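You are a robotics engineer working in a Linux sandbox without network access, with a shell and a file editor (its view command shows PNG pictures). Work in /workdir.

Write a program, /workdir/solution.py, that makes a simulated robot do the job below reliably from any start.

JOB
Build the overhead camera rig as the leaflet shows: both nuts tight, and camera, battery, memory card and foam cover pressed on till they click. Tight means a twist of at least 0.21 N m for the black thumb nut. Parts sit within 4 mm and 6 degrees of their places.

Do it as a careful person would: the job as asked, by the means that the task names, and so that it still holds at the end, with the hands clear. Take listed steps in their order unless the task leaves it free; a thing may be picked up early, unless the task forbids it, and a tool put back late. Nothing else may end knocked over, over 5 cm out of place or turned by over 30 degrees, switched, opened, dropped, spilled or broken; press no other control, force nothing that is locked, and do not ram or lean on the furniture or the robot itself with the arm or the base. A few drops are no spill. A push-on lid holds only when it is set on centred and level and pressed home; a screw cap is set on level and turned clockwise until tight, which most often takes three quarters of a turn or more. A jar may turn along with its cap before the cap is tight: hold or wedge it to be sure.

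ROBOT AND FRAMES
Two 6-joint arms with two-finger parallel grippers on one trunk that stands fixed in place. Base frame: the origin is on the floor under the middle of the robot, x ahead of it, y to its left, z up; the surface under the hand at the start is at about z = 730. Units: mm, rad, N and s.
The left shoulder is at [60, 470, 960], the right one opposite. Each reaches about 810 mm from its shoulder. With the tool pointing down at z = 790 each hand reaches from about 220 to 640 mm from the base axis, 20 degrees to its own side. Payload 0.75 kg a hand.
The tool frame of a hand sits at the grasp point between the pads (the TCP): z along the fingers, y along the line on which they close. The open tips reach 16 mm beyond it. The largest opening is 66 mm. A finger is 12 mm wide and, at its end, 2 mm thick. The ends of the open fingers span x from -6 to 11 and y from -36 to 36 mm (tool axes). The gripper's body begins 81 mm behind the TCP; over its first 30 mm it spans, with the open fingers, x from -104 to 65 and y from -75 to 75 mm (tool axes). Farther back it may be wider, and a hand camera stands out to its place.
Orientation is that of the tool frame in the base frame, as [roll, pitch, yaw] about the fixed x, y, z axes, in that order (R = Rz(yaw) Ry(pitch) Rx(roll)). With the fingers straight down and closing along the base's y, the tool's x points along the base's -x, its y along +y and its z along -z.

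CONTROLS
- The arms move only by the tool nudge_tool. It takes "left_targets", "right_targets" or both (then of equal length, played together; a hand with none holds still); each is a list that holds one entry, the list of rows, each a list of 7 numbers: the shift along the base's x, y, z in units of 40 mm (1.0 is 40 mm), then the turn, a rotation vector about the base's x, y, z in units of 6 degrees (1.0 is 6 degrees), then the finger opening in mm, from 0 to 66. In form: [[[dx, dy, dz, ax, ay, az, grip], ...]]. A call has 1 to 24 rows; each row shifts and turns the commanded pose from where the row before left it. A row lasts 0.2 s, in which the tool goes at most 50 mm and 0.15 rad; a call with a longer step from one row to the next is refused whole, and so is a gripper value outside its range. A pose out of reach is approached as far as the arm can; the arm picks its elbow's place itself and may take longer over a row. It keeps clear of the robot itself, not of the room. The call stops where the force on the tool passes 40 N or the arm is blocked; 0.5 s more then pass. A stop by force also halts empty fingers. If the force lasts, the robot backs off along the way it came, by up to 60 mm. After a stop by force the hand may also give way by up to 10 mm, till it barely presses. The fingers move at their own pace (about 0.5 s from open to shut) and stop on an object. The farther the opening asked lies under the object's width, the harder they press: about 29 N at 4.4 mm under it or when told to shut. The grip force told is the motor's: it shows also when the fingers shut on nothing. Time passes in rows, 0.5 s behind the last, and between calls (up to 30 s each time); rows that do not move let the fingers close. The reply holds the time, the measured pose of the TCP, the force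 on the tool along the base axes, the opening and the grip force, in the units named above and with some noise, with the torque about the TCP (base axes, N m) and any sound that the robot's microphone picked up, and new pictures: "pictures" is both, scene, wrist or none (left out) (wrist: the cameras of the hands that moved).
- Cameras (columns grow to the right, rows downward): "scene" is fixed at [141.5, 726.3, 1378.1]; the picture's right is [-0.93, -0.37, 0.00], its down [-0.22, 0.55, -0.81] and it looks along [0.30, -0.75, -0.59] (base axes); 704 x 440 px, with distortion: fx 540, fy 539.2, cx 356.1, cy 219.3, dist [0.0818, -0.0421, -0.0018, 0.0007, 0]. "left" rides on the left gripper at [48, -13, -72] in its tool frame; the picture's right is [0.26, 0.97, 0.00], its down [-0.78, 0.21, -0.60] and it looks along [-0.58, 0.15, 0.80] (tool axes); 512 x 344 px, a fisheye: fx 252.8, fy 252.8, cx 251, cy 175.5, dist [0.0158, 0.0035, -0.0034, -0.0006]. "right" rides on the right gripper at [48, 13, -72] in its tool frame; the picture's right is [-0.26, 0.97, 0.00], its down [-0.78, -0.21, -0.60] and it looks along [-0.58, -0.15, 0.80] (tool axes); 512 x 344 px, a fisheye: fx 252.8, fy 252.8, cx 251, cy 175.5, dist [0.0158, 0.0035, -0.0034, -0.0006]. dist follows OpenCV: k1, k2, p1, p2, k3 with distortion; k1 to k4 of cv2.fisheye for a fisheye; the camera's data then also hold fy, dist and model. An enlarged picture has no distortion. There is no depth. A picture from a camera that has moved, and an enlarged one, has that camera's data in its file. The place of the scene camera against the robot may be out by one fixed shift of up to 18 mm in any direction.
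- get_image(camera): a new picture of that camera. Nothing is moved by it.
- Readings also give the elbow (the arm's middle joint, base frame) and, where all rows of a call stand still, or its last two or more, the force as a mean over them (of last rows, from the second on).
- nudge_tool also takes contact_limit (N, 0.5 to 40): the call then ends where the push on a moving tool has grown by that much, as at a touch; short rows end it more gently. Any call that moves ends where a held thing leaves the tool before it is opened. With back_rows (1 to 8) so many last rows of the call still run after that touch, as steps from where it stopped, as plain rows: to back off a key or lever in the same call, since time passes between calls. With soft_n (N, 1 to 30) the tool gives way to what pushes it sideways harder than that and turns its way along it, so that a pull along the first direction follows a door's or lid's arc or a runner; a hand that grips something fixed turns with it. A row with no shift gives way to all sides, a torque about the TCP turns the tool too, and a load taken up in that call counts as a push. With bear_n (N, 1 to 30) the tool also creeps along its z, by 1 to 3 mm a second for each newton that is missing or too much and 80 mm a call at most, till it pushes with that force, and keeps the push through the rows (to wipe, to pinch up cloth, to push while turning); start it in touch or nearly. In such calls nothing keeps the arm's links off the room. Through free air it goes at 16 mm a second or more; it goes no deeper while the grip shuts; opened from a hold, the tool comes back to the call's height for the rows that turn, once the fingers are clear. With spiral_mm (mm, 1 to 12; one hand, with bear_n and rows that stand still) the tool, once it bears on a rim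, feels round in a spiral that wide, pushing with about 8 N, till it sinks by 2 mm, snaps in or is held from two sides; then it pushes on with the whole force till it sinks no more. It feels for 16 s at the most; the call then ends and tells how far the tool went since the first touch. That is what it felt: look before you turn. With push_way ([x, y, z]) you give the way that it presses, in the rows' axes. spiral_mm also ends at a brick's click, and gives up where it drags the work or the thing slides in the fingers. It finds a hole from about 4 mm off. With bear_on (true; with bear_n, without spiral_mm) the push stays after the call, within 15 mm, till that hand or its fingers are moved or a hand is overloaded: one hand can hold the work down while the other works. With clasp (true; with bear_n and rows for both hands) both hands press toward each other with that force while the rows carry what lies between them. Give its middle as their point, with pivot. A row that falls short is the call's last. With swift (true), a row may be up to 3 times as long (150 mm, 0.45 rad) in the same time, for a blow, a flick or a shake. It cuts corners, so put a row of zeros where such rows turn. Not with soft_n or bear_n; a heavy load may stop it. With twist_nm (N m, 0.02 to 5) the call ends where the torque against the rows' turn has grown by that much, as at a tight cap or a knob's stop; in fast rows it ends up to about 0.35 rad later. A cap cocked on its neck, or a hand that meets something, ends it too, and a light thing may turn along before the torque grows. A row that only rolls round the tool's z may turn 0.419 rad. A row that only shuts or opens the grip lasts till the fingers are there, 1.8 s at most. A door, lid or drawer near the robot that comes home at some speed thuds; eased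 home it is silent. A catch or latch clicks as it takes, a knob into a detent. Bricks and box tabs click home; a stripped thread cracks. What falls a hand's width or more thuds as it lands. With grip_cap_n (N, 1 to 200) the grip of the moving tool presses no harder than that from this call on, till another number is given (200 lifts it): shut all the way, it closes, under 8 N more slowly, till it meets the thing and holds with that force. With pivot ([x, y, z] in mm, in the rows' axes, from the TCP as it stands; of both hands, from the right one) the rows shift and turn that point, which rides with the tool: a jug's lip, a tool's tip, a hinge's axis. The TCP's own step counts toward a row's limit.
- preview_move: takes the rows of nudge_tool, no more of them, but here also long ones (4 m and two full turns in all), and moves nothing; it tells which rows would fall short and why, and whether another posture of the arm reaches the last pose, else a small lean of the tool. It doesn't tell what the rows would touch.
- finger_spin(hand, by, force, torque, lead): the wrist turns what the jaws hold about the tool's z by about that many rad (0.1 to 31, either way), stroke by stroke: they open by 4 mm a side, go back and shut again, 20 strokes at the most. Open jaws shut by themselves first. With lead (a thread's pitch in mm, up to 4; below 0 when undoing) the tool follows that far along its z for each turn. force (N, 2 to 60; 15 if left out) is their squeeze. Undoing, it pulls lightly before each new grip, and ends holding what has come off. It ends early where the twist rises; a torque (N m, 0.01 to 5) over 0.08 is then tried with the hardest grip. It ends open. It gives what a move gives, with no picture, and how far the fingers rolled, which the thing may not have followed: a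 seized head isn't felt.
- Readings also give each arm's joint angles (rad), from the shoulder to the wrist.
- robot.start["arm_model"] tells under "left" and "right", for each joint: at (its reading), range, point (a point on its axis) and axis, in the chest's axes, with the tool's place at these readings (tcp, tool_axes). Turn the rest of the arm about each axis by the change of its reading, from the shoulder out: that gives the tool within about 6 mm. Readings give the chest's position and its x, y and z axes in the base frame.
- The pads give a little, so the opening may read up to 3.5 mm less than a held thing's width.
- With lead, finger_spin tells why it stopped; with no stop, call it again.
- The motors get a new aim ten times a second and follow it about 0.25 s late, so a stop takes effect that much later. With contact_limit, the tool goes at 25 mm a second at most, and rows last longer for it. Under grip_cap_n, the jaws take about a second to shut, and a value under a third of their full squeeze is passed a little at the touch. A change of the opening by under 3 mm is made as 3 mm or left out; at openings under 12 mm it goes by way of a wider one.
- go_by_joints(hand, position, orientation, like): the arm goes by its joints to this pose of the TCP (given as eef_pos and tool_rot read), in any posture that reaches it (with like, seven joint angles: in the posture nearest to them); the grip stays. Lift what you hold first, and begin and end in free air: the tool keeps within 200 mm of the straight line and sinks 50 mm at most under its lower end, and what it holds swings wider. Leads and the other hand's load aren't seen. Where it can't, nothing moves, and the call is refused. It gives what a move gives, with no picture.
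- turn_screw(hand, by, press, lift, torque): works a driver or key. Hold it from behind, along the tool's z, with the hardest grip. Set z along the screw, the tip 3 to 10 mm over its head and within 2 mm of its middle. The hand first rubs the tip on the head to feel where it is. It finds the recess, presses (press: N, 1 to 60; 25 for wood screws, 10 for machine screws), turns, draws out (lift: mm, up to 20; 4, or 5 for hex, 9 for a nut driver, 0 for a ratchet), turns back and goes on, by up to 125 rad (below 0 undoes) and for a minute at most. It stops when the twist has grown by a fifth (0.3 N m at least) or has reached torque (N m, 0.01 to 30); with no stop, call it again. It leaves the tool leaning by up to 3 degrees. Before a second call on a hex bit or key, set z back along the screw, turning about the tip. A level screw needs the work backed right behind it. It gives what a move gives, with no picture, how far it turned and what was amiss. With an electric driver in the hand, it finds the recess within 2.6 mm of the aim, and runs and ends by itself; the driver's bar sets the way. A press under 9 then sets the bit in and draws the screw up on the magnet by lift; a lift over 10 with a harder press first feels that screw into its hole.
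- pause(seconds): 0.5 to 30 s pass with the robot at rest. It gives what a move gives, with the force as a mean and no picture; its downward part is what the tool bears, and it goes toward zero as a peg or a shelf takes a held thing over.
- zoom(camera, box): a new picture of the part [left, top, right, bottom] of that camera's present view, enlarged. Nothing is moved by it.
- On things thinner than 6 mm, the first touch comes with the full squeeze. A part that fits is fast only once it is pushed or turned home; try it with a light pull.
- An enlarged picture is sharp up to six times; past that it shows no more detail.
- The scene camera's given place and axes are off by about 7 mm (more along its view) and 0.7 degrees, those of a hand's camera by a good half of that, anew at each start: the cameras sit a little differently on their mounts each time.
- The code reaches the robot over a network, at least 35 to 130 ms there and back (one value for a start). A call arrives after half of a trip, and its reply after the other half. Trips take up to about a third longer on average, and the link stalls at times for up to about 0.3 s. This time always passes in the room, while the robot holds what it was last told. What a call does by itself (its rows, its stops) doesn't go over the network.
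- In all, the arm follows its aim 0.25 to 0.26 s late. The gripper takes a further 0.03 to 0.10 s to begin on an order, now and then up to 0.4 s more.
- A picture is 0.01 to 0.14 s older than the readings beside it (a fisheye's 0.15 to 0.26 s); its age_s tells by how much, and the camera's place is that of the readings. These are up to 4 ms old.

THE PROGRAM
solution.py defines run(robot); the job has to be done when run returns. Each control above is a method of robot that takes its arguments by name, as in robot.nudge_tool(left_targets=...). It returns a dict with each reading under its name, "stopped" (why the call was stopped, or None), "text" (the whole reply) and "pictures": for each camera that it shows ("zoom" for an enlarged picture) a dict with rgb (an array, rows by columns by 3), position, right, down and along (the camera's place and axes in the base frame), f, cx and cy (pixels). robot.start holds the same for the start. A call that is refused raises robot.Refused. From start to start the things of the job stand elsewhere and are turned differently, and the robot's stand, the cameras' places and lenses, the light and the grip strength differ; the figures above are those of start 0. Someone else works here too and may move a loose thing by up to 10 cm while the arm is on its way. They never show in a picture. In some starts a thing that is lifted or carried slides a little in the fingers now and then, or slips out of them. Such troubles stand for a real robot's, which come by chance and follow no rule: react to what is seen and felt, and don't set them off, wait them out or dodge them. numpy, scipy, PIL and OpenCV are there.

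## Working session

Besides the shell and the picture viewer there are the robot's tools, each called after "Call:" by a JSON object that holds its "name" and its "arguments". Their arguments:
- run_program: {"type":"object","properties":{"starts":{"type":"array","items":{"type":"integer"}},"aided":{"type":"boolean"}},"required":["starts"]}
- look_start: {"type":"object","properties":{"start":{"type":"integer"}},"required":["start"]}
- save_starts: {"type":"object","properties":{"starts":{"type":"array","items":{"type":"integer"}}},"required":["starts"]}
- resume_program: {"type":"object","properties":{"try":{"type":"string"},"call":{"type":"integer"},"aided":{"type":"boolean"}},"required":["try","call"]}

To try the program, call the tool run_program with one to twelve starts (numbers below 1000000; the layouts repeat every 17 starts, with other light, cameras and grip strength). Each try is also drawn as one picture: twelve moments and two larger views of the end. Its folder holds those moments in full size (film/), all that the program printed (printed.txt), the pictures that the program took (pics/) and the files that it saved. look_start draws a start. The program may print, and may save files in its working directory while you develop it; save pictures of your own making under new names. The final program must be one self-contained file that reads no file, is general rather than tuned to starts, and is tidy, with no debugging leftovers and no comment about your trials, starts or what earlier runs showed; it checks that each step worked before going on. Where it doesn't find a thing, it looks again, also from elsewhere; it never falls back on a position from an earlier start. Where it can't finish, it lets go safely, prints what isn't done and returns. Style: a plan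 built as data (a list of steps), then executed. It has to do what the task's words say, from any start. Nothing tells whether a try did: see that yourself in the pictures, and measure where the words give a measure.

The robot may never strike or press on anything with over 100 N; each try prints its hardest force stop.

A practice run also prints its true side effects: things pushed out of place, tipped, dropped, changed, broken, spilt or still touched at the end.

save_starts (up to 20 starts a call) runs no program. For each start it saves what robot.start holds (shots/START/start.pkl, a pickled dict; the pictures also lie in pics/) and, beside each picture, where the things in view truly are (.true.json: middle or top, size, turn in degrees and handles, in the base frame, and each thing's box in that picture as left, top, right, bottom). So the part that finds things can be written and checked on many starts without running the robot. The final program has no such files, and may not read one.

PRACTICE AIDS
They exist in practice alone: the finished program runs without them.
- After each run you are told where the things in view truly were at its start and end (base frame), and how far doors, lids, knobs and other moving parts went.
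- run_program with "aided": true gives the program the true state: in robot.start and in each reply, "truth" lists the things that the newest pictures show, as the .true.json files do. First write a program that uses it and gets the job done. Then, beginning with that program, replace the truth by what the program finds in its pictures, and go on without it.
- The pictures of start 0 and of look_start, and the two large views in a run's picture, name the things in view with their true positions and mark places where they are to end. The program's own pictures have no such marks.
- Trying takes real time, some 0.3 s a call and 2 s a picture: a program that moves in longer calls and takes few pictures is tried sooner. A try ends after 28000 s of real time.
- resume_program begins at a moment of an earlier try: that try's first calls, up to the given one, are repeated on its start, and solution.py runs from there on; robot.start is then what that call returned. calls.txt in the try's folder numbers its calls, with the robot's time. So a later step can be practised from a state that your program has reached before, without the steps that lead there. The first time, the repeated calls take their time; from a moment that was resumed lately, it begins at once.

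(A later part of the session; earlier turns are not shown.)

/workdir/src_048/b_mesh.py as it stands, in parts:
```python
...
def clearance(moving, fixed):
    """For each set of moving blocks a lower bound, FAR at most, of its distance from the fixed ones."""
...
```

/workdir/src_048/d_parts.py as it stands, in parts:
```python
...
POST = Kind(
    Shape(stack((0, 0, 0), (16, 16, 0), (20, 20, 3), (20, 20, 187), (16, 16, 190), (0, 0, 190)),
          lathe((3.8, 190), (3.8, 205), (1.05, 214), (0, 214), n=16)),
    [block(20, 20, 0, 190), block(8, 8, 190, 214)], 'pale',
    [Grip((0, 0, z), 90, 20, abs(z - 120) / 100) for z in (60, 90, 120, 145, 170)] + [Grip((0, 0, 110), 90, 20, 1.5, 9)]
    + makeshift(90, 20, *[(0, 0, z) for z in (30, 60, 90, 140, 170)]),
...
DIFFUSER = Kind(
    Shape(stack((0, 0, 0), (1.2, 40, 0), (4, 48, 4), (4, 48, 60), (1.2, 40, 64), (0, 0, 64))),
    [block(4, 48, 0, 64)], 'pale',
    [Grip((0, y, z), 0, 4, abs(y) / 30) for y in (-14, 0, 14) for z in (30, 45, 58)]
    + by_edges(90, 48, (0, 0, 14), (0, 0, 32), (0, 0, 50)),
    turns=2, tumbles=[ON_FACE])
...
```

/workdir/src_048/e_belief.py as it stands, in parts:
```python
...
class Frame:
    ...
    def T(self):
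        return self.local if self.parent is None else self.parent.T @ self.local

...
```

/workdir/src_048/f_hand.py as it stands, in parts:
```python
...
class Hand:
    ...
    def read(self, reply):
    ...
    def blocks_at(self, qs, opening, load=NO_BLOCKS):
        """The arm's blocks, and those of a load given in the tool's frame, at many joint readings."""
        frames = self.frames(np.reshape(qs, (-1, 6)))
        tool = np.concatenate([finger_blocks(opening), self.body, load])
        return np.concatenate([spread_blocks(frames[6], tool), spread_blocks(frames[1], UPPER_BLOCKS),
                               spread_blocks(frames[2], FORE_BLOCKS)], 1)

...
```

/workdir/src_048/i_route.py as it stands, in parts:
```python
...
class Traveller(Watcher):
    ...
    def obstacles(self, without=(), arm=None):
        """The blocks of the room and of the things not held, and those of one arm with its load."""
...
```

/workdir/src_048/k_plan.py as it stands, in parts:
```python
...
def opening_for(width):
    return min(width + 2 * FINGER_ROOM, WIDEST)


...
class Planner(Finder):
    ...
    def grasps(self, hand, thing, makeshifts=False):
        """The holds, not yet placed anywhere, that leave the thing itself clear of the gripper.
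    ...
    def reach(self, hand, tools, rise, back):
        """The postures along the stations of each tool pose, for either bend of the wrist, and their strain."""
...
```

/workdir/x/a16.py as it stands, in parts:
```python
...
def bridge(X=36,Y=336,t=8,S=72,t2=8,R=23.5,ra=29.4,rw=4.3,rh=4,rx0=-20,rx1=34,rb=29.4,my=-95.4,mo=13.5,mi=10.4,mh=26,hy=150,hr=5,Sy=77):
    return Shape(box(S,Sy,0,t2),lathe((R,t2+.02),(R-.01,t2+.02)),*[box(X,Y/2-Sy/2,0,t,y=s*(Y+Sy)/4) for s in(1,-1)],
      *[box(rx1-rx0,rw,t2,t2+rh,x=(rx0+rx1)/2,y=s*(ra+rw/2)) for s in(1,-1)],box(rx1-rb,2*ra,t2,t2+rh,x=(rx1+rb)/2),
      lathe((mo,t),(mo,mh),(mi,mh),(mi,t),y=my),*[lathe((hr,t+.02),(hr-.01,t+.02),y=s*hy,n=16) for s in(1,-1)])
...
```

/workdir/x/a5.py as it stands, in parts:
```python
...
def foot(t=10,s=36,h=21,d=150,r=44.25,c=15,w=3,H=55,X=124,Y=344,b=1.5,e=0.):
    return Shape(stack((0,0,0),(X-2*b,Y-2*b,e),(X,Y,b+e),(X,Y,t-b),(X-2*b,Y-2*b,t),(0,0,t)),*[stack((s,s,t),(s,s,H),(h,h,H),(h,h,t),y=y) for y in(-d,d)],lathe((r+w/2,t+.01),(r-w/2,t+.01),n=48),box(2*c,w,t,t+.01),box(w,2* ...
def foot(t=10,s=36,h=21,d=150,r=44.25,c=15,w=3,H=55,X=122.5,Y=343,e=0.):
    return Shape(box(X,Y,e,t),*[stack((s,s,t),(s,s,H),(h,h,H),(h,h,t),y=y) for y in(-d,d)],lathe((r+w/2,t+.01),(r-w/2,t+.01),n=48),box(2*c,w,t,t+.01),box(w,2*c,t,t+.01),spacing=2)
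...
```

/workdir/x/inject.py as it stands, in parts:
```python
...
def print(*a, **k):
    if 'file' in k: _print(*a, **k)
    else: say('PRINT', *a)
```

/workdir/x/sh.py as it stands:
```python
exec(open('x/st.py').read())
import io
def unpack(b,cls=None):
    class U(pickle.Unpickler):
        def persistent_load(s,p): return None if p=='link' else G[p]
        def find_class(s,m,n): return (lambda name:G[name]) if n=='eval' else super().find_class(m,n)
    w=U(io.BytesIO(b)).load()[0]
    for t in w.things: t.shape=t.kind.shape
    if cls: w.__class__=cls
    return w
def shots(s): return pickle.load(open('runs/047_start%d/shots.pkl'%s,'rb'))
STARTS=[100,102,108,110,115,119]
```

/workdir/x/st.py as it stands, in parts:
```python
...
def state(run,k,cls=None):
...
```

View /workdir/v/m1.png

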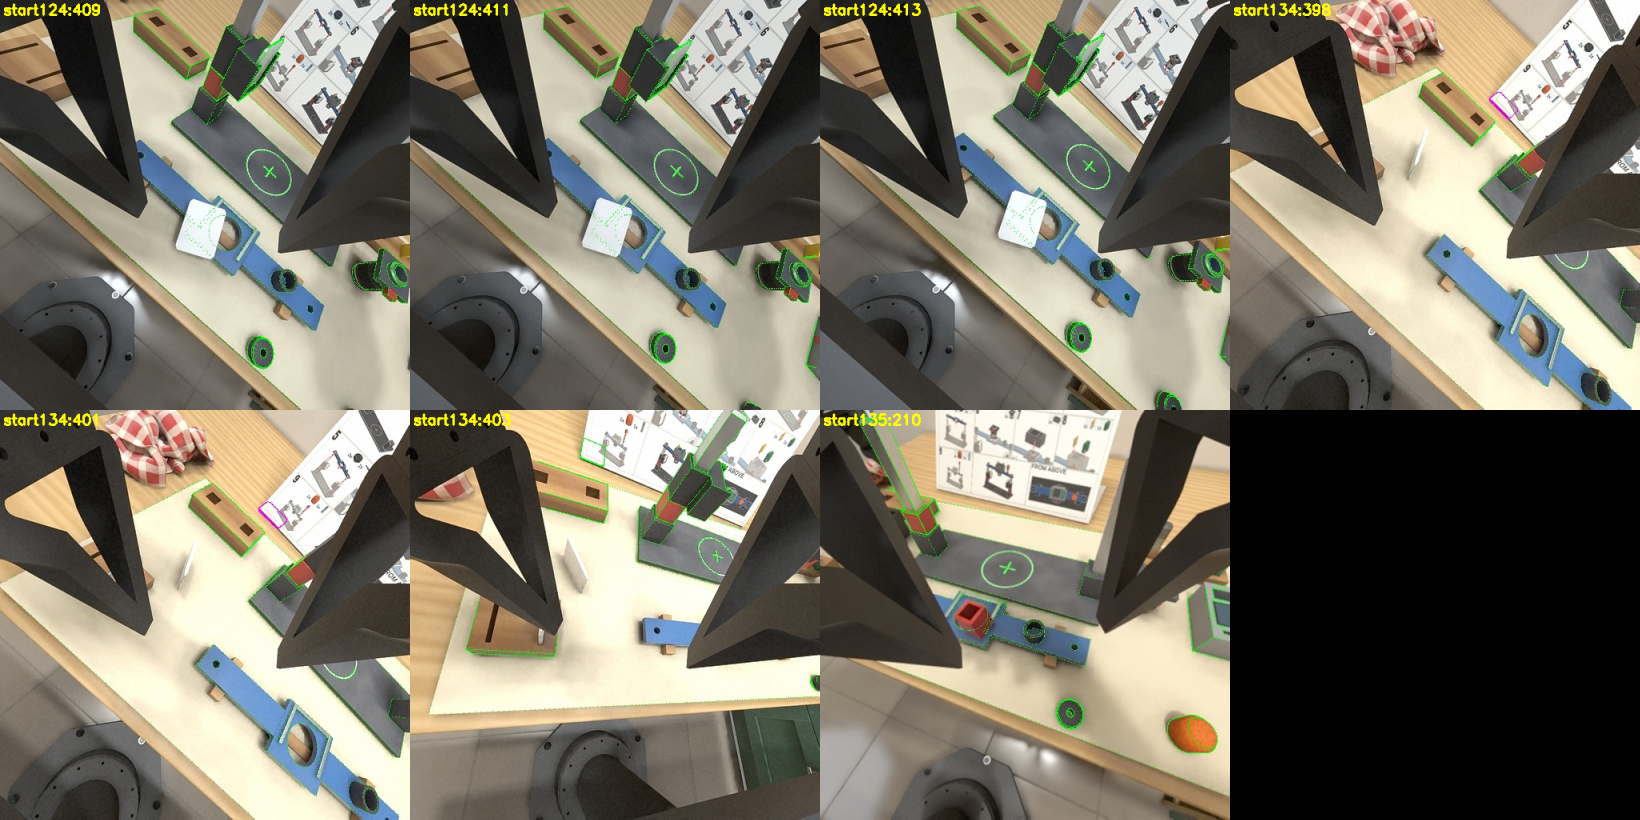

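```bash
cd /workdir && sed -n 1,50p src/i_route.py && ls runs/048_start127/state runs/048_start128/state runs/048_start132/state | tr '\n' ' ' && cat > x/t_c.py <<'EOF'
exec(open('x/sh.py').read())
for s,k in ((127,220),(128,508),(132,523)):
    w=state('runs/048_start%d'%s,k); t=[t for t in w.things if t.kind in (POST,DIFFUSER) and not t.built][0]
    print(s,t.name,t.centre,'axes',t.T[:3,:3].T.round(2).tolist(),'bridge',w.bridge.T[:3,3],'foot',w.foot.T[:3,3])
    for hand in w.hands:
        g=w.grasps(hand,t,True); poses=t.T@t.kind.alike
        cost,qs=w.reach(hand,poses@np.array([h.grasp for h in g])[:,None],25,np.array([h.back for h in g])[:,None])
        c=cost.reshape(len(g),-1); qs=qs.reshape(len(g),-1,*qs.shape[-2:]); fixed=w.obstacles([t]); out=[]
        for i,j in np.argwhere(np.isfinite(c)):
            b=hand.blocks_at(qs[i,j],opening_for(g[i].width)); out.append((round(clearance(b[:,:8],fixed).min(),1),round(clearance(b[:,8:],fixed).min(),1),round(c[i,j],1),g[i].width,round(g[i].cost,1),round(np.degrees(np.arccos(-(poses[j//2]@g[i].grasp)[2,2])))))
        print(' ',hand.side,len(g),len(out),[tuple(map(float,o)) for o in sorted(out,key=lambda o:-min(o[0],o[1]/2-1))[:6]])
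EOF
./py x/t_c.py
```

```text
# ---------------------------------------------------------------- getting about

TABLE_Z, BOARD_Z = 730.0, 742.0
ROOM = np.array([span(-500, 1500, -1200, 1200, 600, TABLE_Z)]
                + [block(150, 150, 700, 900, 60, s * 470) for s in SIDES] + [span(-300, 175, -390, 390, 700, 852)])
UNSEEN = np.array([span(230, 850, -620, 560, 700, 975)])
# In the board's frame: what stands round it (the leaflet, the cupboard and the cloth).
ROUND_BOARD = np.array([np.r_[rect(190, 440, -12, 345), rect(60, 440, 310, 410)], span(-260, 700, -900, -660, -12, 1200),
                        span(60, 300, 400, 640, -12, 45)])
TRAVEL_ROOM = (22.0, 11.0)


class Traveller(Watcher):
    """Finds ways round the things, and places to look from."""

    def __init__(self, robot):
        super().__init__(robot)
        self.board = self.add('board', BOARD)
        self.board.put(None, shift(490, 0, BOARD_Z), (80, 80, 1.5), (0.15, 0.15, 3))
        self.surveyed = False
        self.chance = np.random.default_rng(1)

    def obstacles(self, without=(), arm=None):
        """The blocks of the room and of the things not held, and those of one arm with its load."""
        blocks = [ROOM, carry(self.board.T, ROUND_BOARD) if self.surveyed else UNSEEN]
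        blocks += [t.blocks for t in self.things
                   if t.known and t not in without and not any(t is hand.holds for hand in self.hands)]
        if arm is not None:
            blocks.append(arm.blocks_at(arm.q, arm.opening, arm.load if arm.holds not in without else NO_BLOCKS)[0])
        return np.concatenate(blocks)

    def waypoint(self, hand, ends, tree):
        """A random posture to head for: one high over the table, or one that backs off from a posture of the tree."""
        chance = self.chance
        if chance.random() < 0.4:
            q = ends[0] + chance.random() * (ends[1] - ends[0]) + chance.normal((0, -0.5, 0.15, 0, 0, 0), 0.3)
        else:
            q = tree[chance.integers(len(tree))]
            T = hand.frames(q)[-1] @ shift(z=-chance.uniform(0, 80))
            inward = chance.uniform(-0.05, 0.25) * (hand.shoulder - T[:3, 3])
            q = nearest(hand.angles(moved(T, chance.normal(np.r_[inward + (0, 0, 40), 0, 0, 0], [40] * 3 + [0.2] * 3))), q)
        return np.clip(q, LOWEST, HIGHEST)

    def connect(self, hand, ends, advance):
        """Grow a tree of postures from each end till they meet; gives the chain from one end to the other."""
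        trees, parents = [[q] for q in ends], [[None], [None]]

        def grow(side, target):
runs/048_start127/state: 00.pkl 01.pkl 02.pkl 03.pkl 185.pkl 220.pkl 99.pkl  runs/048_start128/state: 00.pkl 01.pkl 02.pkl 03.pkl 04.pkl 05.pkl 06.pkl 07.pkl 08.pkl 09.pkl 10.pkl 11.pkl 12.pkl 13.pkl 14.pkl 15.pkl 16.pkl 17.pkl 18.pkl 19.pkl 20.pkl 21.pkl 473.pkl 508.pkl  runs/048_start132/state: 00.pkl 01.pkl 02.pkl 03.pkl 04.pkl 05.pkl 06.pkl 07.pkl 08.pkl 09.pkl 10.pkl 11.pkl 12.pkl 13.pkl 14.pkl 15.pkl 16.pkl 17.pkl 18.pkl 19.pkl 20.pkl 21.pkl 486.pkl 523.pkl 127 post [681.86  59.35 756.45] axes [[0.62, 0.78, -0.06], [0.09, 0.0, 1.0], [0.78, -0.63, -0.07]] bridge [424.47 -25.23 756.07] foot [541.05 -32.18 742.15]
  left 278 19 [(-16.299999237060547, -30.700000762939453, 1.7, 20.0, 5.3, 56.0), (-10.800000190734863, -30.899999618530273, 0.7, 20.0, 5.3, 26.0), (-14.899999618530273, -31.600000381469727, 1.2, 20.0, 3.6, 48.0), (-14.899999618530273, -31.600000381469727, 1.2, 20.0, 1.9, 48.0), (-7.400000095367432, -31.600000381469727, 0.7, 20.0, 5.3, 41.0), (-7.400000095367432, -31.600000381469727, 1.2, 20.0, 5.3, 41.0)]
  right 278 0 []
128 diffuser [355.38 119.16 743.25] axes [[0.01, 0.0, -1.0], [-0.99, -0.11, -0.01], [-0.11, 0.99, -0.0]] bridge [412.02 -18.6  755.82] foot [526.57 -24.55 742.8 ]
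  left 516 55 [(-1.7000000476837158, 30.0, 0.3, 48.0, 8.4, 15.0), (-1.7000000476837158, 30.0, 0.4, 48.0, 8.4, 15.0), (-1.7000000476837158, 30.0, 0.3, 48.0, 6.7, 15.0), (-1.7000000476837158, 30.0, 0.4, 48.0, 6.7, 15.0), (-2.0, 30.0, 0.5, 48.0, 7.9, 25.0), (-2.0, 30.0, 0.5, 48.0, 7.9, 25.0)]
  right 516 6 [(-10.199999809265137, 22.399999618530273, 0.8, 48.0, 7.6, 25.0), (-10.199999809265137, 22.399999618530273, 1.1, 48.0, 7.6, 25.0), (-11.800000190734863, 29.0, 0.5, 48.0, 9.3, 25.0), (-11.800000190734863, 29.0, 0.7, 48.0, 9.3, 25.0), (-12.399999618530273, 27.100000381469727, 0.6, 48.0, 9.2, 25.0), (-12.399999618530273, 27.100000381469727, 0.8, 48.0, 9.2, 25.0)]
132 diffuser [428.07 -28.12 736.56] axes [[-0.03, 0.15, 0.99], [-0.21, 0.97, -0.15], [-0.98, -0.21, -0.0]] bridge [358.81 -76.83 756.54] foot [525.11 -67.89 741.18]
  left 516 33 [(-10.699999809265137, -8.399999618530273, 0.9, 48.0, 6.6, 11.0), (-10.699999809265137, 25.600000381469727, 0.8, 48.0, 6.1, 11.0), (-10.699999809265137, -1.0, 0.6, 48.0, 8.0, 17.0), (-10.699999809265137, -1.0, 1.0, 48.0, 8.0, 17.0), (-10.699999809265137, 23.600000381469727, 0.5, 48.0, 7.2, 26.0), (-10.699999809265137, 23.600000381469727, 0.6, 48.0, 7.2, 26.0)]
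  right 516 32 [(-10.699999809265137, -8.399999618530273, 1.1, 48.0, 5.5, 11.0), (-10.699999809265137, 26.100000381469727, 0.8, 48.0, 5.7, 11.0), (-10.699999809265137, -1.0, 0.4, 48.0, 8.1, 17.0), (-10.699999809265137, -1.0, 0.8, 48.0, 8.1, 17.0), (-10.699999809265137, 21.399999618530273, 0.3, 48.0, 8.5, 26.0), (-10.699999809265137, 21.399999618530273, 0.4, 48.0, 8.5, 26.0)]
```

```bash
cd /workdir && f(){ awk -v a=$2 -v b=$3 '$1>=a && $1<=b' runs/048_start$1/log.txt | grep -v "drive\|  go \|glide\|lead\|push" | cut -c1-${4:-150}; }; f 131 1380 1470; f 131 1600 1660 | tail -12; grep -n "nut" runs/048_start131/belief.txt; grep "twist TEST" runs/048_start131/log.txt | cut -c1-90
```

```text
1381.1 #975    seen height 0.1 off [ 0.1 -0.   0.1  0.2  0.1  0.1] bridge 0.79 (0.7,0.1); microphone 0.68 (0.9,1.0)
1381.1 #975 STEP 20 foam cover cpu 126
1381.1 #975   plan foam cover 0.8 pick cpu 0
1381.1 #975   pick foam cover at [ 460.5 -441.8  748.1]: right tilt 30 at [ 0.  0. 18.] w33 cost 0.6
1386.3 #977     look r foam cover 0.49 (2.1,0.3)
1388.1 #981     look r foam cover 0.50 (1.4,1.0)
1392.1 #983     shut 21.8 (w 33) force 13.1
1393.5 #985     hold r open 21.8 0.45 0.45 moved [-0.1 -0.2  0. ] [-1.3  2.3  2.5]
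1393.5 #985   plan foam cover 0.2 insert cpu 0
1393.5 #985   insert right tilt 30 at [-1.1  1.9 20. ] w33 cost 0.2
1400.8 #989     hold r open 21.8 0.52 0.64 0.65 0.43 0.41 moved [ 0.1 -3.9 -0. ] [-1.5  2.4 10.8]
1400.8 #989 PRINT trouble: the foam cover has moved in the fingers
1400.8 #990     hold r open 21.8 0.65 0.66 moved [-0.3  0.   0.1] [-0.5  1.5  0.4]
1400.8 #990   plan foam cover 0.3 insert cpu 0
1400.8 #990   insert right tilt 26 at [-3.1  5.9 31.2] w33 cost 0.3
1404.0 #994     hold r open 21.8 0.61 0.62 0.45 0.50 moved [ 0.3  1.3 -0.1] [ 0.8 -1.9 -0.9]
1404.0 #995     look r foam cover 0.59 (1.5,0.2); microphone 0.86 (1.5,0.2); bridge 0.84 (1.9,0.3); camera 0.87 (0.2,0.2); right nut 0.55 (1.0,0.2); b
1404.0 #996     look l !foam cover 0.40 (0.2,0.2); microphone 0.71 (2.8,0.5); bridge 0.94 (1.1,0.2); camera 0.75 (0.2,0.1); right nut 0.69 (0.5,0.1); 
1404.0 #996    watch h 13.7 error [4.17 0.15]
1405.7 #998     look r foam cover 0.61 (0.4,0.2); microphone 0.95 (0.6,0.0); bridge 0.83 (0.2,0.0); camera 0.86 (0.1,0.1); right nut 0.64 (0.1,0.0); b
1405.7 #999     look l !foam cover 0.38 (1.5,0.1); microphone 0.73 (0.2,0.0); bridge 0.93 (0.1,0.0); camera 0.77 (0.1,0.0); right nut 0.72 (0.1,0.0); 
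1405.7 #999    watch h 4.6 error [1.64 0.26]
1406.7 #1001     look r foam cover 0.62 (0.2,0.1); microphone 0.95 (0.2,0.0); bridge 0.82 (0.3,0.0); camera 0.86 (0.2,0.0); right nut 0.67 (0.1,0.0); 
1406.7 #1002     look l foam cover 0.50 (0.2,0.0); microphone 0.66 (0.1,0.0); bridge 0.93 (0.1,0.0); camera 0.78 (0.0,0.0); right nut 0.69 (0.1,0.0); 
1406.7 #1002    watch h 2.3 error [1.7  0.43]
1407.7 #1003    slide from 28.0 error [0.98 0.15]
1407.7 #1003    lowest -3.0
1415.7 #1008    slid False to 25.1 error [0.24 0.25]
1416.8 #1011     hold r open 21.8 0.64 0.63 0.39 0.41 moved [ 0.1 -0.7 -0.1] [ 0.3 -0.9 -0.9]
1416.8 #1012     look r foam cover 0.58 (1.5,0.3); microphone 0.88 (1.4,0.3); bridge 0.86 (0.6,0.3); camera 0.86 (0.2,0.1); right nut 0.59 (1.2,0.2); 
1416.8 #1013     look l !foam cover 0.36 (0.2,0.2); microphone 0.73 (0.9,0.1); bridge 0.93 (0.4,0.1); camera 0.78 (0.1,0.0); right nut 0.71 (0.2,0.0);
1416.8 #1013    watch h 13.9 error [0.05 1.18]
1418.5 #1015     look r foam cover 0.59 (0.2,0.0); microphone 0.88 (0.3,0.0); bridge 0.73 (0.8,0.2); camera 0.81 (1.0,0.2); right nut 0.62 (0.6,0.1); 
1418.5 #1016     look l !foam cover 0.38 (0.2,0.1); microphone 0.70 (0.1,0.1); bridge 0.93 (0.1,0.0); camera 0.78 (0.0,0.0); right nut 0.70 (0.1,0.0);
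1418.5 #1016    watch h 9.8 error [1.09 0.78]
1419.5 #1018     look r foam cover 0.58 (0.2,0.1); microphone 0.94 (0.5,0.1); bridge 0.86 (0.3,0.0); camera 0.87 (0.1,0.0); right nut 0.62 (0.2,0.0); 
1419.5 #1019     look l !foam cover 0.33 (1.7,0.4); microphone 0.72 (0.0,0.0); bridge 0.93 (0.1,0.0); camera 0.78 (0.0,0.0); right nut 0.71 (0.0,0.0);
1419.5 #1019    watch h 4.6 error [0.48 0.42]
1419.5 #1019    slide from 30.1 error [0.48 0.42]
1419.5 #1019    lowest -3.0
1428.7 #1025    slid False to 26.0 error [1.32 0.08]
1429.5 #1028     hold r open 21.8 0.65 0.70 0.71 0.40 0.50 moved [ 0.1 -1.2 -0. ] [-1.4  2.3  0.5]
1429.5 #1029     look r foam cover 0.59 (1.1,0.4); microphone 0.96 (1.0,0.4); bridge 0.86 (0.5,0.4); camera 0.86 (0.2,0.1); right nut 0.61 (0.6,0.1); 
1429.5 #1030     look l !foam cover 0.42 (0.1,0.2); microphone 0.73 (0.3,0.1); bridge 0.94 (0.3,0.1); camera 0.77 (0.1,0.0); right nut 0.71 (0.2,0.0);
1429.5 #1030    watch h 10.8 error [2.06 1.4 ]
1431.1 #1032     look r foam cover 0.59 (0.1,0.1); microphone 0.96 (0.6,0.1); bridge 0.84 (0.6,0.2); camera 0.85 (0.5,0.1); right nut 0.62 (0.2,0.0); 
1431.1 #1033     look l !foam cover 0.35 (0.8,0.2); microphone 0.71 (0.0,0.0); bridge 0.93 (0.1,0.0); camera 0.77 (0.1,0.0); right nut 0.71 (0.1,0.0);
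1431.1 #1033    watch h 7.4 error [1.3  0.16]
1432.2 #1035     look r foam cover 0.59 (0.1,0.0); bridge 0.83 (0.1,0.0); camera 0.85 (0.2,0.0); right nut 0.66 (0.2,0.0); battery 0.77 (0.1,0.0)
1432.2 #1036     look l foam cover 0.46 (0.9,0.1); microphone 0.79 (0.3,0.1); bridge 0.92 (0.0,0.0); camera 0.77 (0.1,0.0); right nut 0.75 (0.1,0.0); 
1432.2 #1036    watch h 0.3 error [0.4  0.42]
1432.2 #1036    slide from 25.8 error [0.4  0.42]
1432.2 #1036    lowest -3.0
1440.6 #1041    slid False to 25.8 error [0.44 0.22]
1441.4 #1044     hold r open 21.8 0.64 0.69 0.71 0.40 0.49 moved [ 0.4  1.3 -0.2] [ 0.6 -1.3 -1.7]
1441.4 #1045     look r foam cover 0.59 (1.6,0.1); microphone 0.92 (1.6,0.3); camera 0.86 (1.3,0.5); right nut 0.61 (1.7,0.3); battery 0.88 (0.1,0.2)
1441.4 #1046     look l !foam cover 0.37 (0.5,0.3); microphone 0.71 (1.7,0.4); bridge 0.93 (0.6,0.1); camera 0.77 (0.3,0.1); right nut 0.71 (0.2,0.1);
1441.4 #1046    watch h 13.2 error [0.47 0.49]
1443.2 #1048     look r foam cover 0.56 (0.3,0.0); microphone 0.95 (0.1,0.0); bridge 0.83 (0.4,0.1); camera 0.86 (0.3,0.0); right nut 0.67 (0.3,0.0); 
1443.2 #1049     look l !foam cover 0.41 (0.7,0.1); microphone 0.71 (0.1,0.0); bridge 0.94 (0.0,0.0); camera 0.78 (0.0,0.0); right nut 0.73 (0.0,0.0);
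1443.2 #1049    watch h 3.7 error [2.36 0.56]
1444.2 #1051     look r foam cover 0.57 (0.2,0.0); microphone 0.95 (0.5,0.0); bridge 0.86 (0.4,0.1); camera 0.88 (0.3,0.0); right nut 0.61 (0.1,0.0); 
1444.2 #1052     look l !foam cover 0.36 (1.3,0.0); microphone 0.69 (0.0,0.0); bridge 0.93 (0.0,0.0); camera 0.77 (0.0,0.0); right nut 0.71 (0.0,0.0);
1444.2 #1052    watch h 3.7 error [1.94 0.08]
1446.0 #1054    slide from 29.6 error [0.71 0.12]
1446.0 #1054    lowest -3.0
1454.9 #1060    slid False to 25.6 error [1.28 0.17]
1455.9 #1063     hold r open 21.8 0.66 0.66 0.37 0.49 moved [ 0.2 -0.9 -0.1] [ 0.5 -1.1 -0.5]
1455.9 #1064     look r foam cover 0.60 (1.2,0.5); microphone 0.93 (0.9,0.3); bridge 0.85 (0.7,0.2); camera 0.86 (0.2,0.1); right nut 0.62 (1.0,0.2); 
1455.9 #1065     look l !foam cover 0.39 (0.2,0.3); microphone 0.71 (0.7,0.2); bridge 0.93 (0.3,0.0); camera 0.78 (0.1,0.0); right nut 0.70 (0.1,0.0);
1455.9 #1065    watch h 12.6 error [1.91 1.06]
1457.3 #1067     look r foam cover 0.58 (0.2,0.1); microphone 0.91 (0.3,0.1); bridge 0.60 (1.2,0.3); camera 0.54 (0.7,0.1); right nut 0.64 (0.7,0.1); 
1457.3 #1068     look l !foam cover 0.41 (1.9,0.3); microphone 0.71 (0.1,0.0); bridge 0.93 (0.1,0.0); camera 0.78 (0.0,0.0); right nut 0.72 (0.0,0.0);
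1457.3 #1068    watch h 5.3 error [1.11 0.45]
1458.4 #1070     look r foam cover 0.55 (0.2,0.1); microphone 0.92 (0.1,0.0); bridge 0.77 (1.0,0.2); camera 0.86 (0.8,0.1); right nut 0.62 (0.4,0.1); 
1458.4 #1071     look l !foam cover 0.39 (1.7,0.1); microphone 0.77 (0.5,0.0); bridge 0.93 (0.1,0.0); camera 0.77 (0.1,0.0); right nut 0.73 (0.1,0.1);
1458.4 #1071    watch h 0.9 error [0.06 0.64]
1458.4 #1071    slide from 26.4 error [0.06 0.64]
1458.4 #1071    lowest -3.0
1466.9 #1076    slid False to 26.7 error [1.25 0.33]
1467.8 #1077 PRINT trouble: the foam cover does not go in
1467.8 #1078     hold r open 21.8 0.61 0.63 moved [ 0.6  2.4 -0.3] [ 0.  -0.5  0.1]
1467.8 #1078   plan foam cover 0.3 insert cpu 0
1467.8 #1078   insert right tilt 25 at [-1.8  3.1 32.3] w33 cost 0.3
1633.8 #1277     look l foam cover 0.85 (0.5,0.1); microphone 0.75 (0.2,0.0); bridge 0.92 (0.0,0.0); camera 0.81 (0.1,0.1); battery 0.92 (0.1,0.0)
1633.8 #1277    watch h 9.3 error [2.08 0.5 ]
1635.3 #1279     look r foam cover 0.51 (0.2,0.0); microphone 0.75 (0.5,0.0); camera 0.76 (0.3,0.1)
1635.3 #1280     look l foam cover 0.66 (0.3,0.0); microphone 0.68 (0.2,0.1); bridge 0.91 (0.1,0.0); camera 0.76 (0.1,0.0); battery 0.97 (0.1,0.0)
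1635.3 #1280    watch h 3.5 error [0.99 0.22]
1635.3 #1280    slide from 29.0 error [0.99 0.22]
1635.3 #1280    lowest -3.0
1638.6 #1284    slid True to 17.2 error [0.18 0.39]
1641.3 #1286   REPLY None ['heard: snap']
1642.3 #1287    pressed True to 1.3 error [0.66 0.62]
1645.0 #1291    seen height 0.2 off [-0.7 -1.   0.2 -0.1  0.1 -0.1] microphone 0.92 (1.3,0.2); foam cover 0.83 (1.6,0.4)
1645.0 #1291 END 21
11:left nut True [537.3 115.6 958.2] -46.4 0.5
12:right nut True [ 531.  -184.8  958.2] 43.1 0.2
 815.9 #613    twist TEST h 0.0 22..-13/-13 borne 0.29 grip 28.6 32.3
 821.6 #616    twist TEST h 0.0 22..-5/-5 borne 0.43 grip 28.9 33.3
1131.1 #750    twist TEST h 0.3 22..-15/-15 borne 0.31 grip 28.9 32.2
1137.0 #753    twist TEST h 0.2 22..-11/-11 borne 0.38 grip 28.9 32.8
```

View /workdir/runs/048_start131/film.png

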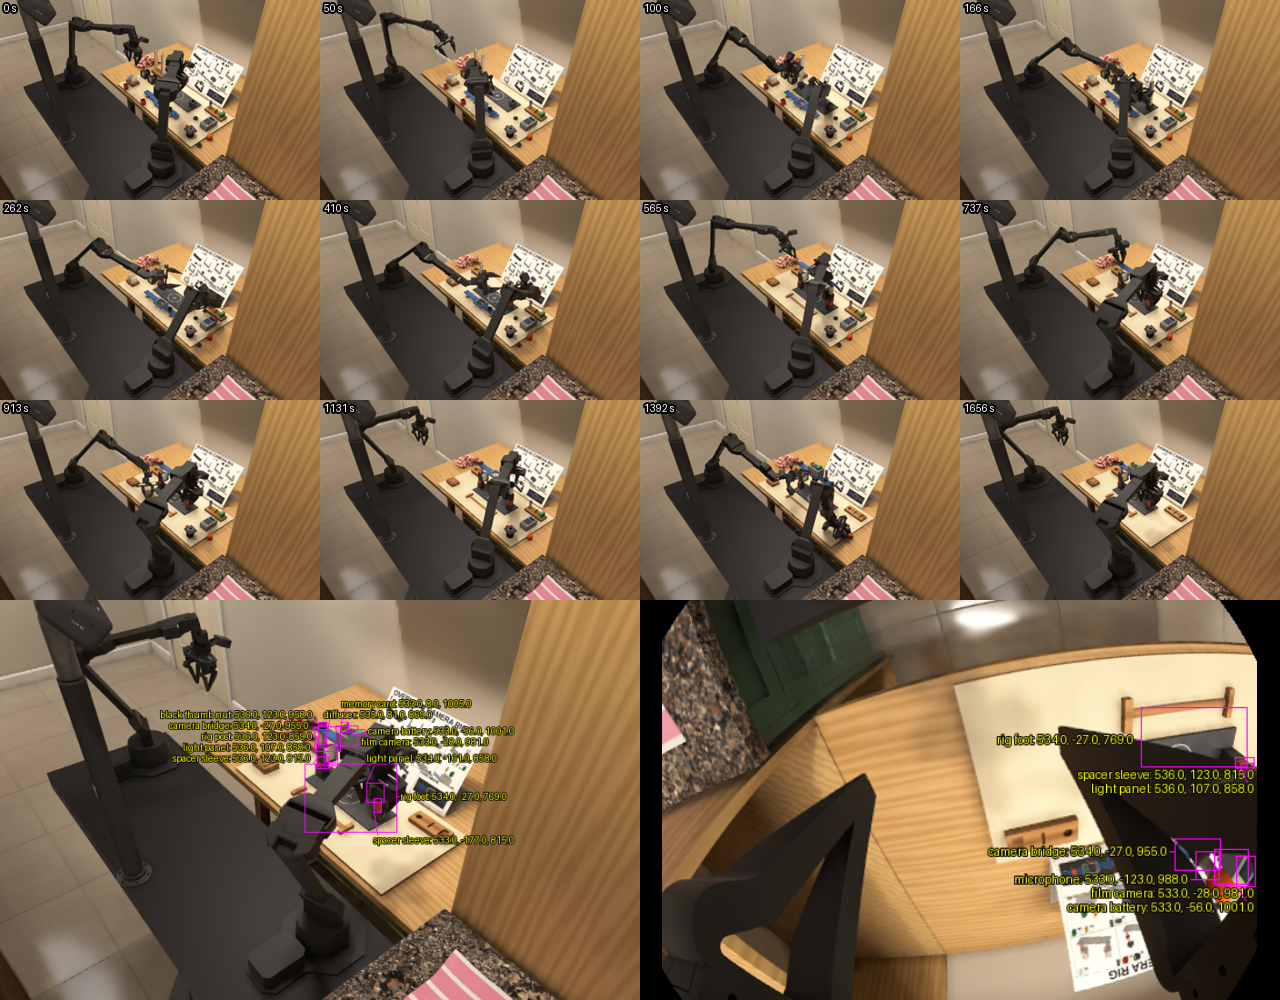

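```bash
cd /workdir && f(){ awk -v a=$2 -v b=$3 '$1>=a && $1<=b' runs/048_start$1/log.txt | grep -v "drive\|  go \|glide\|lead\|push" | cut -c1-${4:-150}; }; grep "STEP 1[2-5]" runs/048_start135/log.txt; f 135 1040 1650 130 | grep -v "twist  \|look l" | head -70;  f 135 1040 1650 130 | grep "twist" | awk '{printf "%s%s ", ($4=="TEST"?"T":""), $(NF-3)}'; echo; f 135 2960 3050 | grep -v "look"
```

```text
 888.2 #667 STEP 12 tightening of the left nut cpu 103
1085.3 #732 STEP 13 right nut cpu 106
1113.6 #762 STEP 14 tightening of the right nut cpu 110
2724.2 #1231 STEP 15 lens cpu 127
1047.3 #716    watch h -15.4 error [0.24 0.2 ]
1072.9 #724    twist TEST h 0.0 22..-14/-14 borne 0.26 grip 28.3 28.1
1078.8 #727    twist TEST h 0.0 22..-8/-8 borne 0.30 grip 28.3 28.3
1082.3 #730    watch h -16.3 error [0.1  0.25]
1085.3 #732 STEP 13 right nut cpu 106
1085.3 #732   plan nut 2.5 pick cpu 0
1085.3 #732   pick nut at [ 373.4 -452.5  727.8]: right tilt -15 at [ 5.1  0.  20. ] w29 cost 2.3
1088.5 #734     look r nut 0.70 (2.8,0.4)
1089.6 #736     look r nut 0.69 (0.5,0.1)
1092.9 #738     shut 28.3 (w 29) force 28.8
1094.3 #740     hold r open 28.3 0.65 0.65 0.64 0.65 0.64 moved [ 0.  -0.3  0. ] [-0.4  0.1 -0.4]
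1094.3 #740   plan nut 0.2 insert cpu 0
1094.3 #740   insert right tilt -15 at [ 4.4 -2.6 20.4] w29 cost 0.2
1102.0 #744     hold r open 28.3 0.67 0.67 0.69 0.67 0.67 0.71 0.71 0.68 0.68 0.69 moved [-0.1 -1.4 -0. ] [-0.1  0.2  0.6]
1102.0 #745     look r nut 0.63 (0.4,0.1); right light panel 0.61 (2.8,1.9)
1102.0 #746    watch h 14.7 error [5.34 1.99]
1104.6 #748     look r nut 0.64 (0.2,0.0); right light panel 0.61 (1.1,0.3)
1104.6 #749    watch h 8.1 error [1.05 0.42]
1105.8 #751     look r nut 0.64 (0.1,0.0); right light panel 0.50 (0.4,0.2)
1105.8 #752    watch h 5.1 error [0.43 0.25]
1105.8 #752    slide from 14.1 error [0.43 0.25]
1105.8 #752    lowest -3.0
1110.5 #757    slid True to -0.8 error [1.08 0.33]
1110.5 #758     look r nut 0.68 (0.1,0.0)
1113.6 #762    seen height -1.9 off [ 0.4 -1.2 -1.8  0.2 -0.3  0.1] nut 0.53 (1.9,0.1)
1113.6 #762 STEP 14 tightening of the right nut cpu 110
1113.6 #762   turning right tilt 15 at [-0.3  0.  18.7] w29 cost 0.1 swing (np.int64(42), np.int64(-90))
1126.2 #766     look r right nut 0.47 (6.6,0.6)
1128.3 #769     look r right nut 0.53 (1.7,0.5)
1137.9 #774     look r right nut 0.66 (8.3,0.6); right light panel 0.49 (0.3,0.8)
1137.9 #774    watch h -16.1 error [0.24 0.28]
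1189.4 #787     look r right nut 0.66 (3.5,0.2); right light panel 0.50 (1.0,0.2)
1189.4 #787    watch h -17.4 error [0.26 0.22]
1243.2 #800     look r right nut 0.65 (2.0,0.2); right light panel 0.49 (0.5,0.1)
1243.2 #800    watch h -17.4 error [0.15 0.2 ]
1256.3 #803   REPLY stopped in row 16 (right hand): the held thing left the tool; the commanded pose is now the measured one []
1264.7 #807    twist TEST h 0.0 22..-20/-20 borne 0.20 grip 25.5 26.5
1271.3 #810    twist TEST h 0.0 22..-17/-17 borne 0.20 grip 28.3 28.3
1277.3 #813    twist TEST h 0.0 22..-5/-5 borne 0.20 grip 28.0 28.8
1283.7 #816    twist TEST h 0.0 22..-16/-16 borne 0.20 grip 28.0 28.4
1286.8 #819     look r !right nut 0.32 (4.5,0.1); !right post 0.39 (5.6,0.2); !right light panel 0.22 (1.8,0.1)
1290.1 #821 PRINT trouble: the right nut is not as it was thought to be
1294.2 #824   turning right tilt 23 at [-1.4  0.  18.6] w29 cost 0.2 swing (np.int64(36), np.int64(-90))
1299.4 #827     look r right nut 0.72 (2.6,0.4)
1302.2 #831     look r right nut 0.71 (0.3,0.1)
1311.7 #835     look r !right nut 0.41 (7.1,0.3); right post 0.65 (7.7,1.2); !right light panel 0.38 (1.8,0.2)
1315.2 #837 PRINT trouble: the right nut is not as it was thought to be
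1319.7 #840   turning right tilt 15 at [-0.4  0.  21.3] w29 cost 0.2 swing (np.int64(54), np.int64(-90))
1326.0 #843     look r right nut 0.65 (2.6,0.5)
1327.0 #845     look r right nut 0.66 (0.8,0.2)
1337.9 #851     look r right nut 0.61 (4.9,0.3); right post 0.76 (1.1,0.2); !right light panel 0.39 (0.4,0.2)
1337.9 #851    watch h -18.9 error [0.19 0.17]
1392.8 #864     look r right nut 0.57 (2.9,0.1); right post 0.76 (2.4,0.4); !right light panel 0.39 (0.5,0.2)
1392.8 #864    watch h -19.9 error [0.3  0.22]
1447.8 #877     look r right nut 0.61 (2.8,0.1); right post 0.71 (1.8,0.3); !right light panel 0.39 (1.3,0.3)
1447.8 #877    watch h -18.9 error [0.43 0.24]
1503.0 #890     look r right nut 0.62 (3.4,0.1); right post 0.77 (1.6,0.1); !right light panel 0.40 (0.6,0.3)
1503.0 #890    watch h -20.0 error [0.28 0.21]
1556.6 #903     look r right nut 0.61 (4.0,0.1); right post 0.75 (1.2,0.2); !right light panel 0.34 (0.4,0.1)
1556.6 #903    watch h -20.1 error [0.17 0.17]
1610.7 #916     look r right nut 0.61 (3.4,0.2); right post 0.77 (1.8,0.2); !right light panel 0.38 (0.8,0.2)
1610.7 #916    watch h -19.9 error [0.49 0.34]
1647.6 #924 PRINT trouble: the right nut does not get tight
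0.09 0.09 0.12 0.35 T0.26 T0.30 0.03 0.08 0.08 0.07 0.08 0.05 0.06 0.03 0.08 0.03 0.07 0.07 0.08 0.10 0.20 T0.20 T0.20 T0.20 T0.20 0.02 0.06 0.05 0.05 0.05 0.11 0.04 0.07 0.06 0.04 0.04 0.04 0.03 0.06 0.07 0.05 0.08 0.03 0.09 0.04 0.03 0.05 0.07 0.05 0.07 0.08 0.05 0.04 0.08 0.11 0.05 0.05 0.07 0.09 0.04 0.08 
2960.0 #1415     hold r open 16.8 0.74 0.73 0.73 0.73 0.68 0.81 0.81 0.81 0.81 0.75 moved [ 0.  -0.5 -0. ] [ 0.1  0.1 -0.2]
2960.0 #1417    watch h 14.5 error [2.55 0.68]
2962.6 #1420    watch h 8.5 error [0.81 0.27]
2964.0 #1423    watch h 7.1 error [1.85 0.2 ]
2965.7 #1424    slide from 21.3 error [0.87 0.14]
2965.7 #1424    lowest -3.0
2970.1 #1429    slid True to 0.3 error [1.08 0.21]
2973.2 #1434    seen height 0.2 off [-0.5 -0.3  0.2  0.   0.   0. ] bridge 0.81 (0.3,0.1); microphone 0.79 (0.2,0.1)
2973.2 #1434 STEP 20 foam cover cpu 147
2973.2 #1434   plan foam cover 0.6 pick cpu 0
2973.2 #1434   pick foam cover at [ 370.  -311.1  742.7]: right tilt -45 at [ 0.  0. 18.] w33 cost 0.4
2985.8 #1441     shut 21.7 (w 33) force 10.4
2987.2 #1443     hold r open 22.0 0.51 0.53 moved [0.1 2.5 0.1] [-0.3 -0.2  0.9]
2987.2 #1443   plan foam cover 0.2 insert cpu 0
2987.2 #1443   insert right tilt -43 at [ 0.  -1.3 19.1] w33 cost 0.2
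2990.3 #1444   REPLY stopped in row 9 (right hand): the held thing left the tool; the commanded pose is now the measured one []
2991.2 #1445   REPLY None ['heard: thud']
2991.2 #1445 PRINT trouble: stopped in row 9 (right hand): the held thing left the tool; the commanded pose is now the measured one
2991.2 #1445   lose foam cover
2997.8 #1449     judge foam cover wide 0.76/0.78 0.64/0.67 0.61/0.78L 0.54/0.54 [ 436. -291.  759.]
2997.8 #1450     judge foam cover close 0.87/0.79 0.87/0.79 0.75/0.81L 0.74/0.81L [ 436. -291.  759.]
2997.8 #1450   scan right missing []
2997.8 #1450   plan foam cover 1.4 pick cpu 0
2997.8 #1450   pick foam cover at [ 417.8 -291.2  759.1]: right tilt 53 at [ 0.  0. 18.] w33 cost 1.3
3007.9 #1457     shut 22.0 (w 33) force 12.9
3009.3 #1459     hold r open 22.0 0.81 0.82 moved [ 0.   1.9 -0.1] [1.7 0.8 0.3]
3009.3 #1459   plan foam cover 0.2 insert cpu 0
3009.3 #1459   insert right tilt 54 at [ 2.6  1.4 17.6] w33 cost 0.2
3017.6 #1463     hold r open 22.0 0.81 0.81 0.92 0.92 moved [-0.  -1.9  0. ] [-0.7 -0.2  0.5]
3017.6 #1465    watch h 17.9 error [1.07 2.2 ]
3020.0 #1468    watch h 11.8 error [0.57 0.84]
3021.5 #1471    watch h 7.8 error [0.73 0.55]
3021.5 #1471    slide from 33.3 error [0.73 0.55]
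3021.5 #1471    lowest -3.0
3026.2 #1476    slid True to 17.0 error [1.17 0.17]
3029.1 #1478   REPLY None ['heard: snap']
3030.1 #1479    pressed True to -0.1 error [0.67 0.3 ]
3033.0 #1483    seen height -0.7 off [-0.   0.1 -0.7 -0.   0.1 -0.1] foam cover 0.89 (1.1,0.2)
3033.0 #1483 END 21
```

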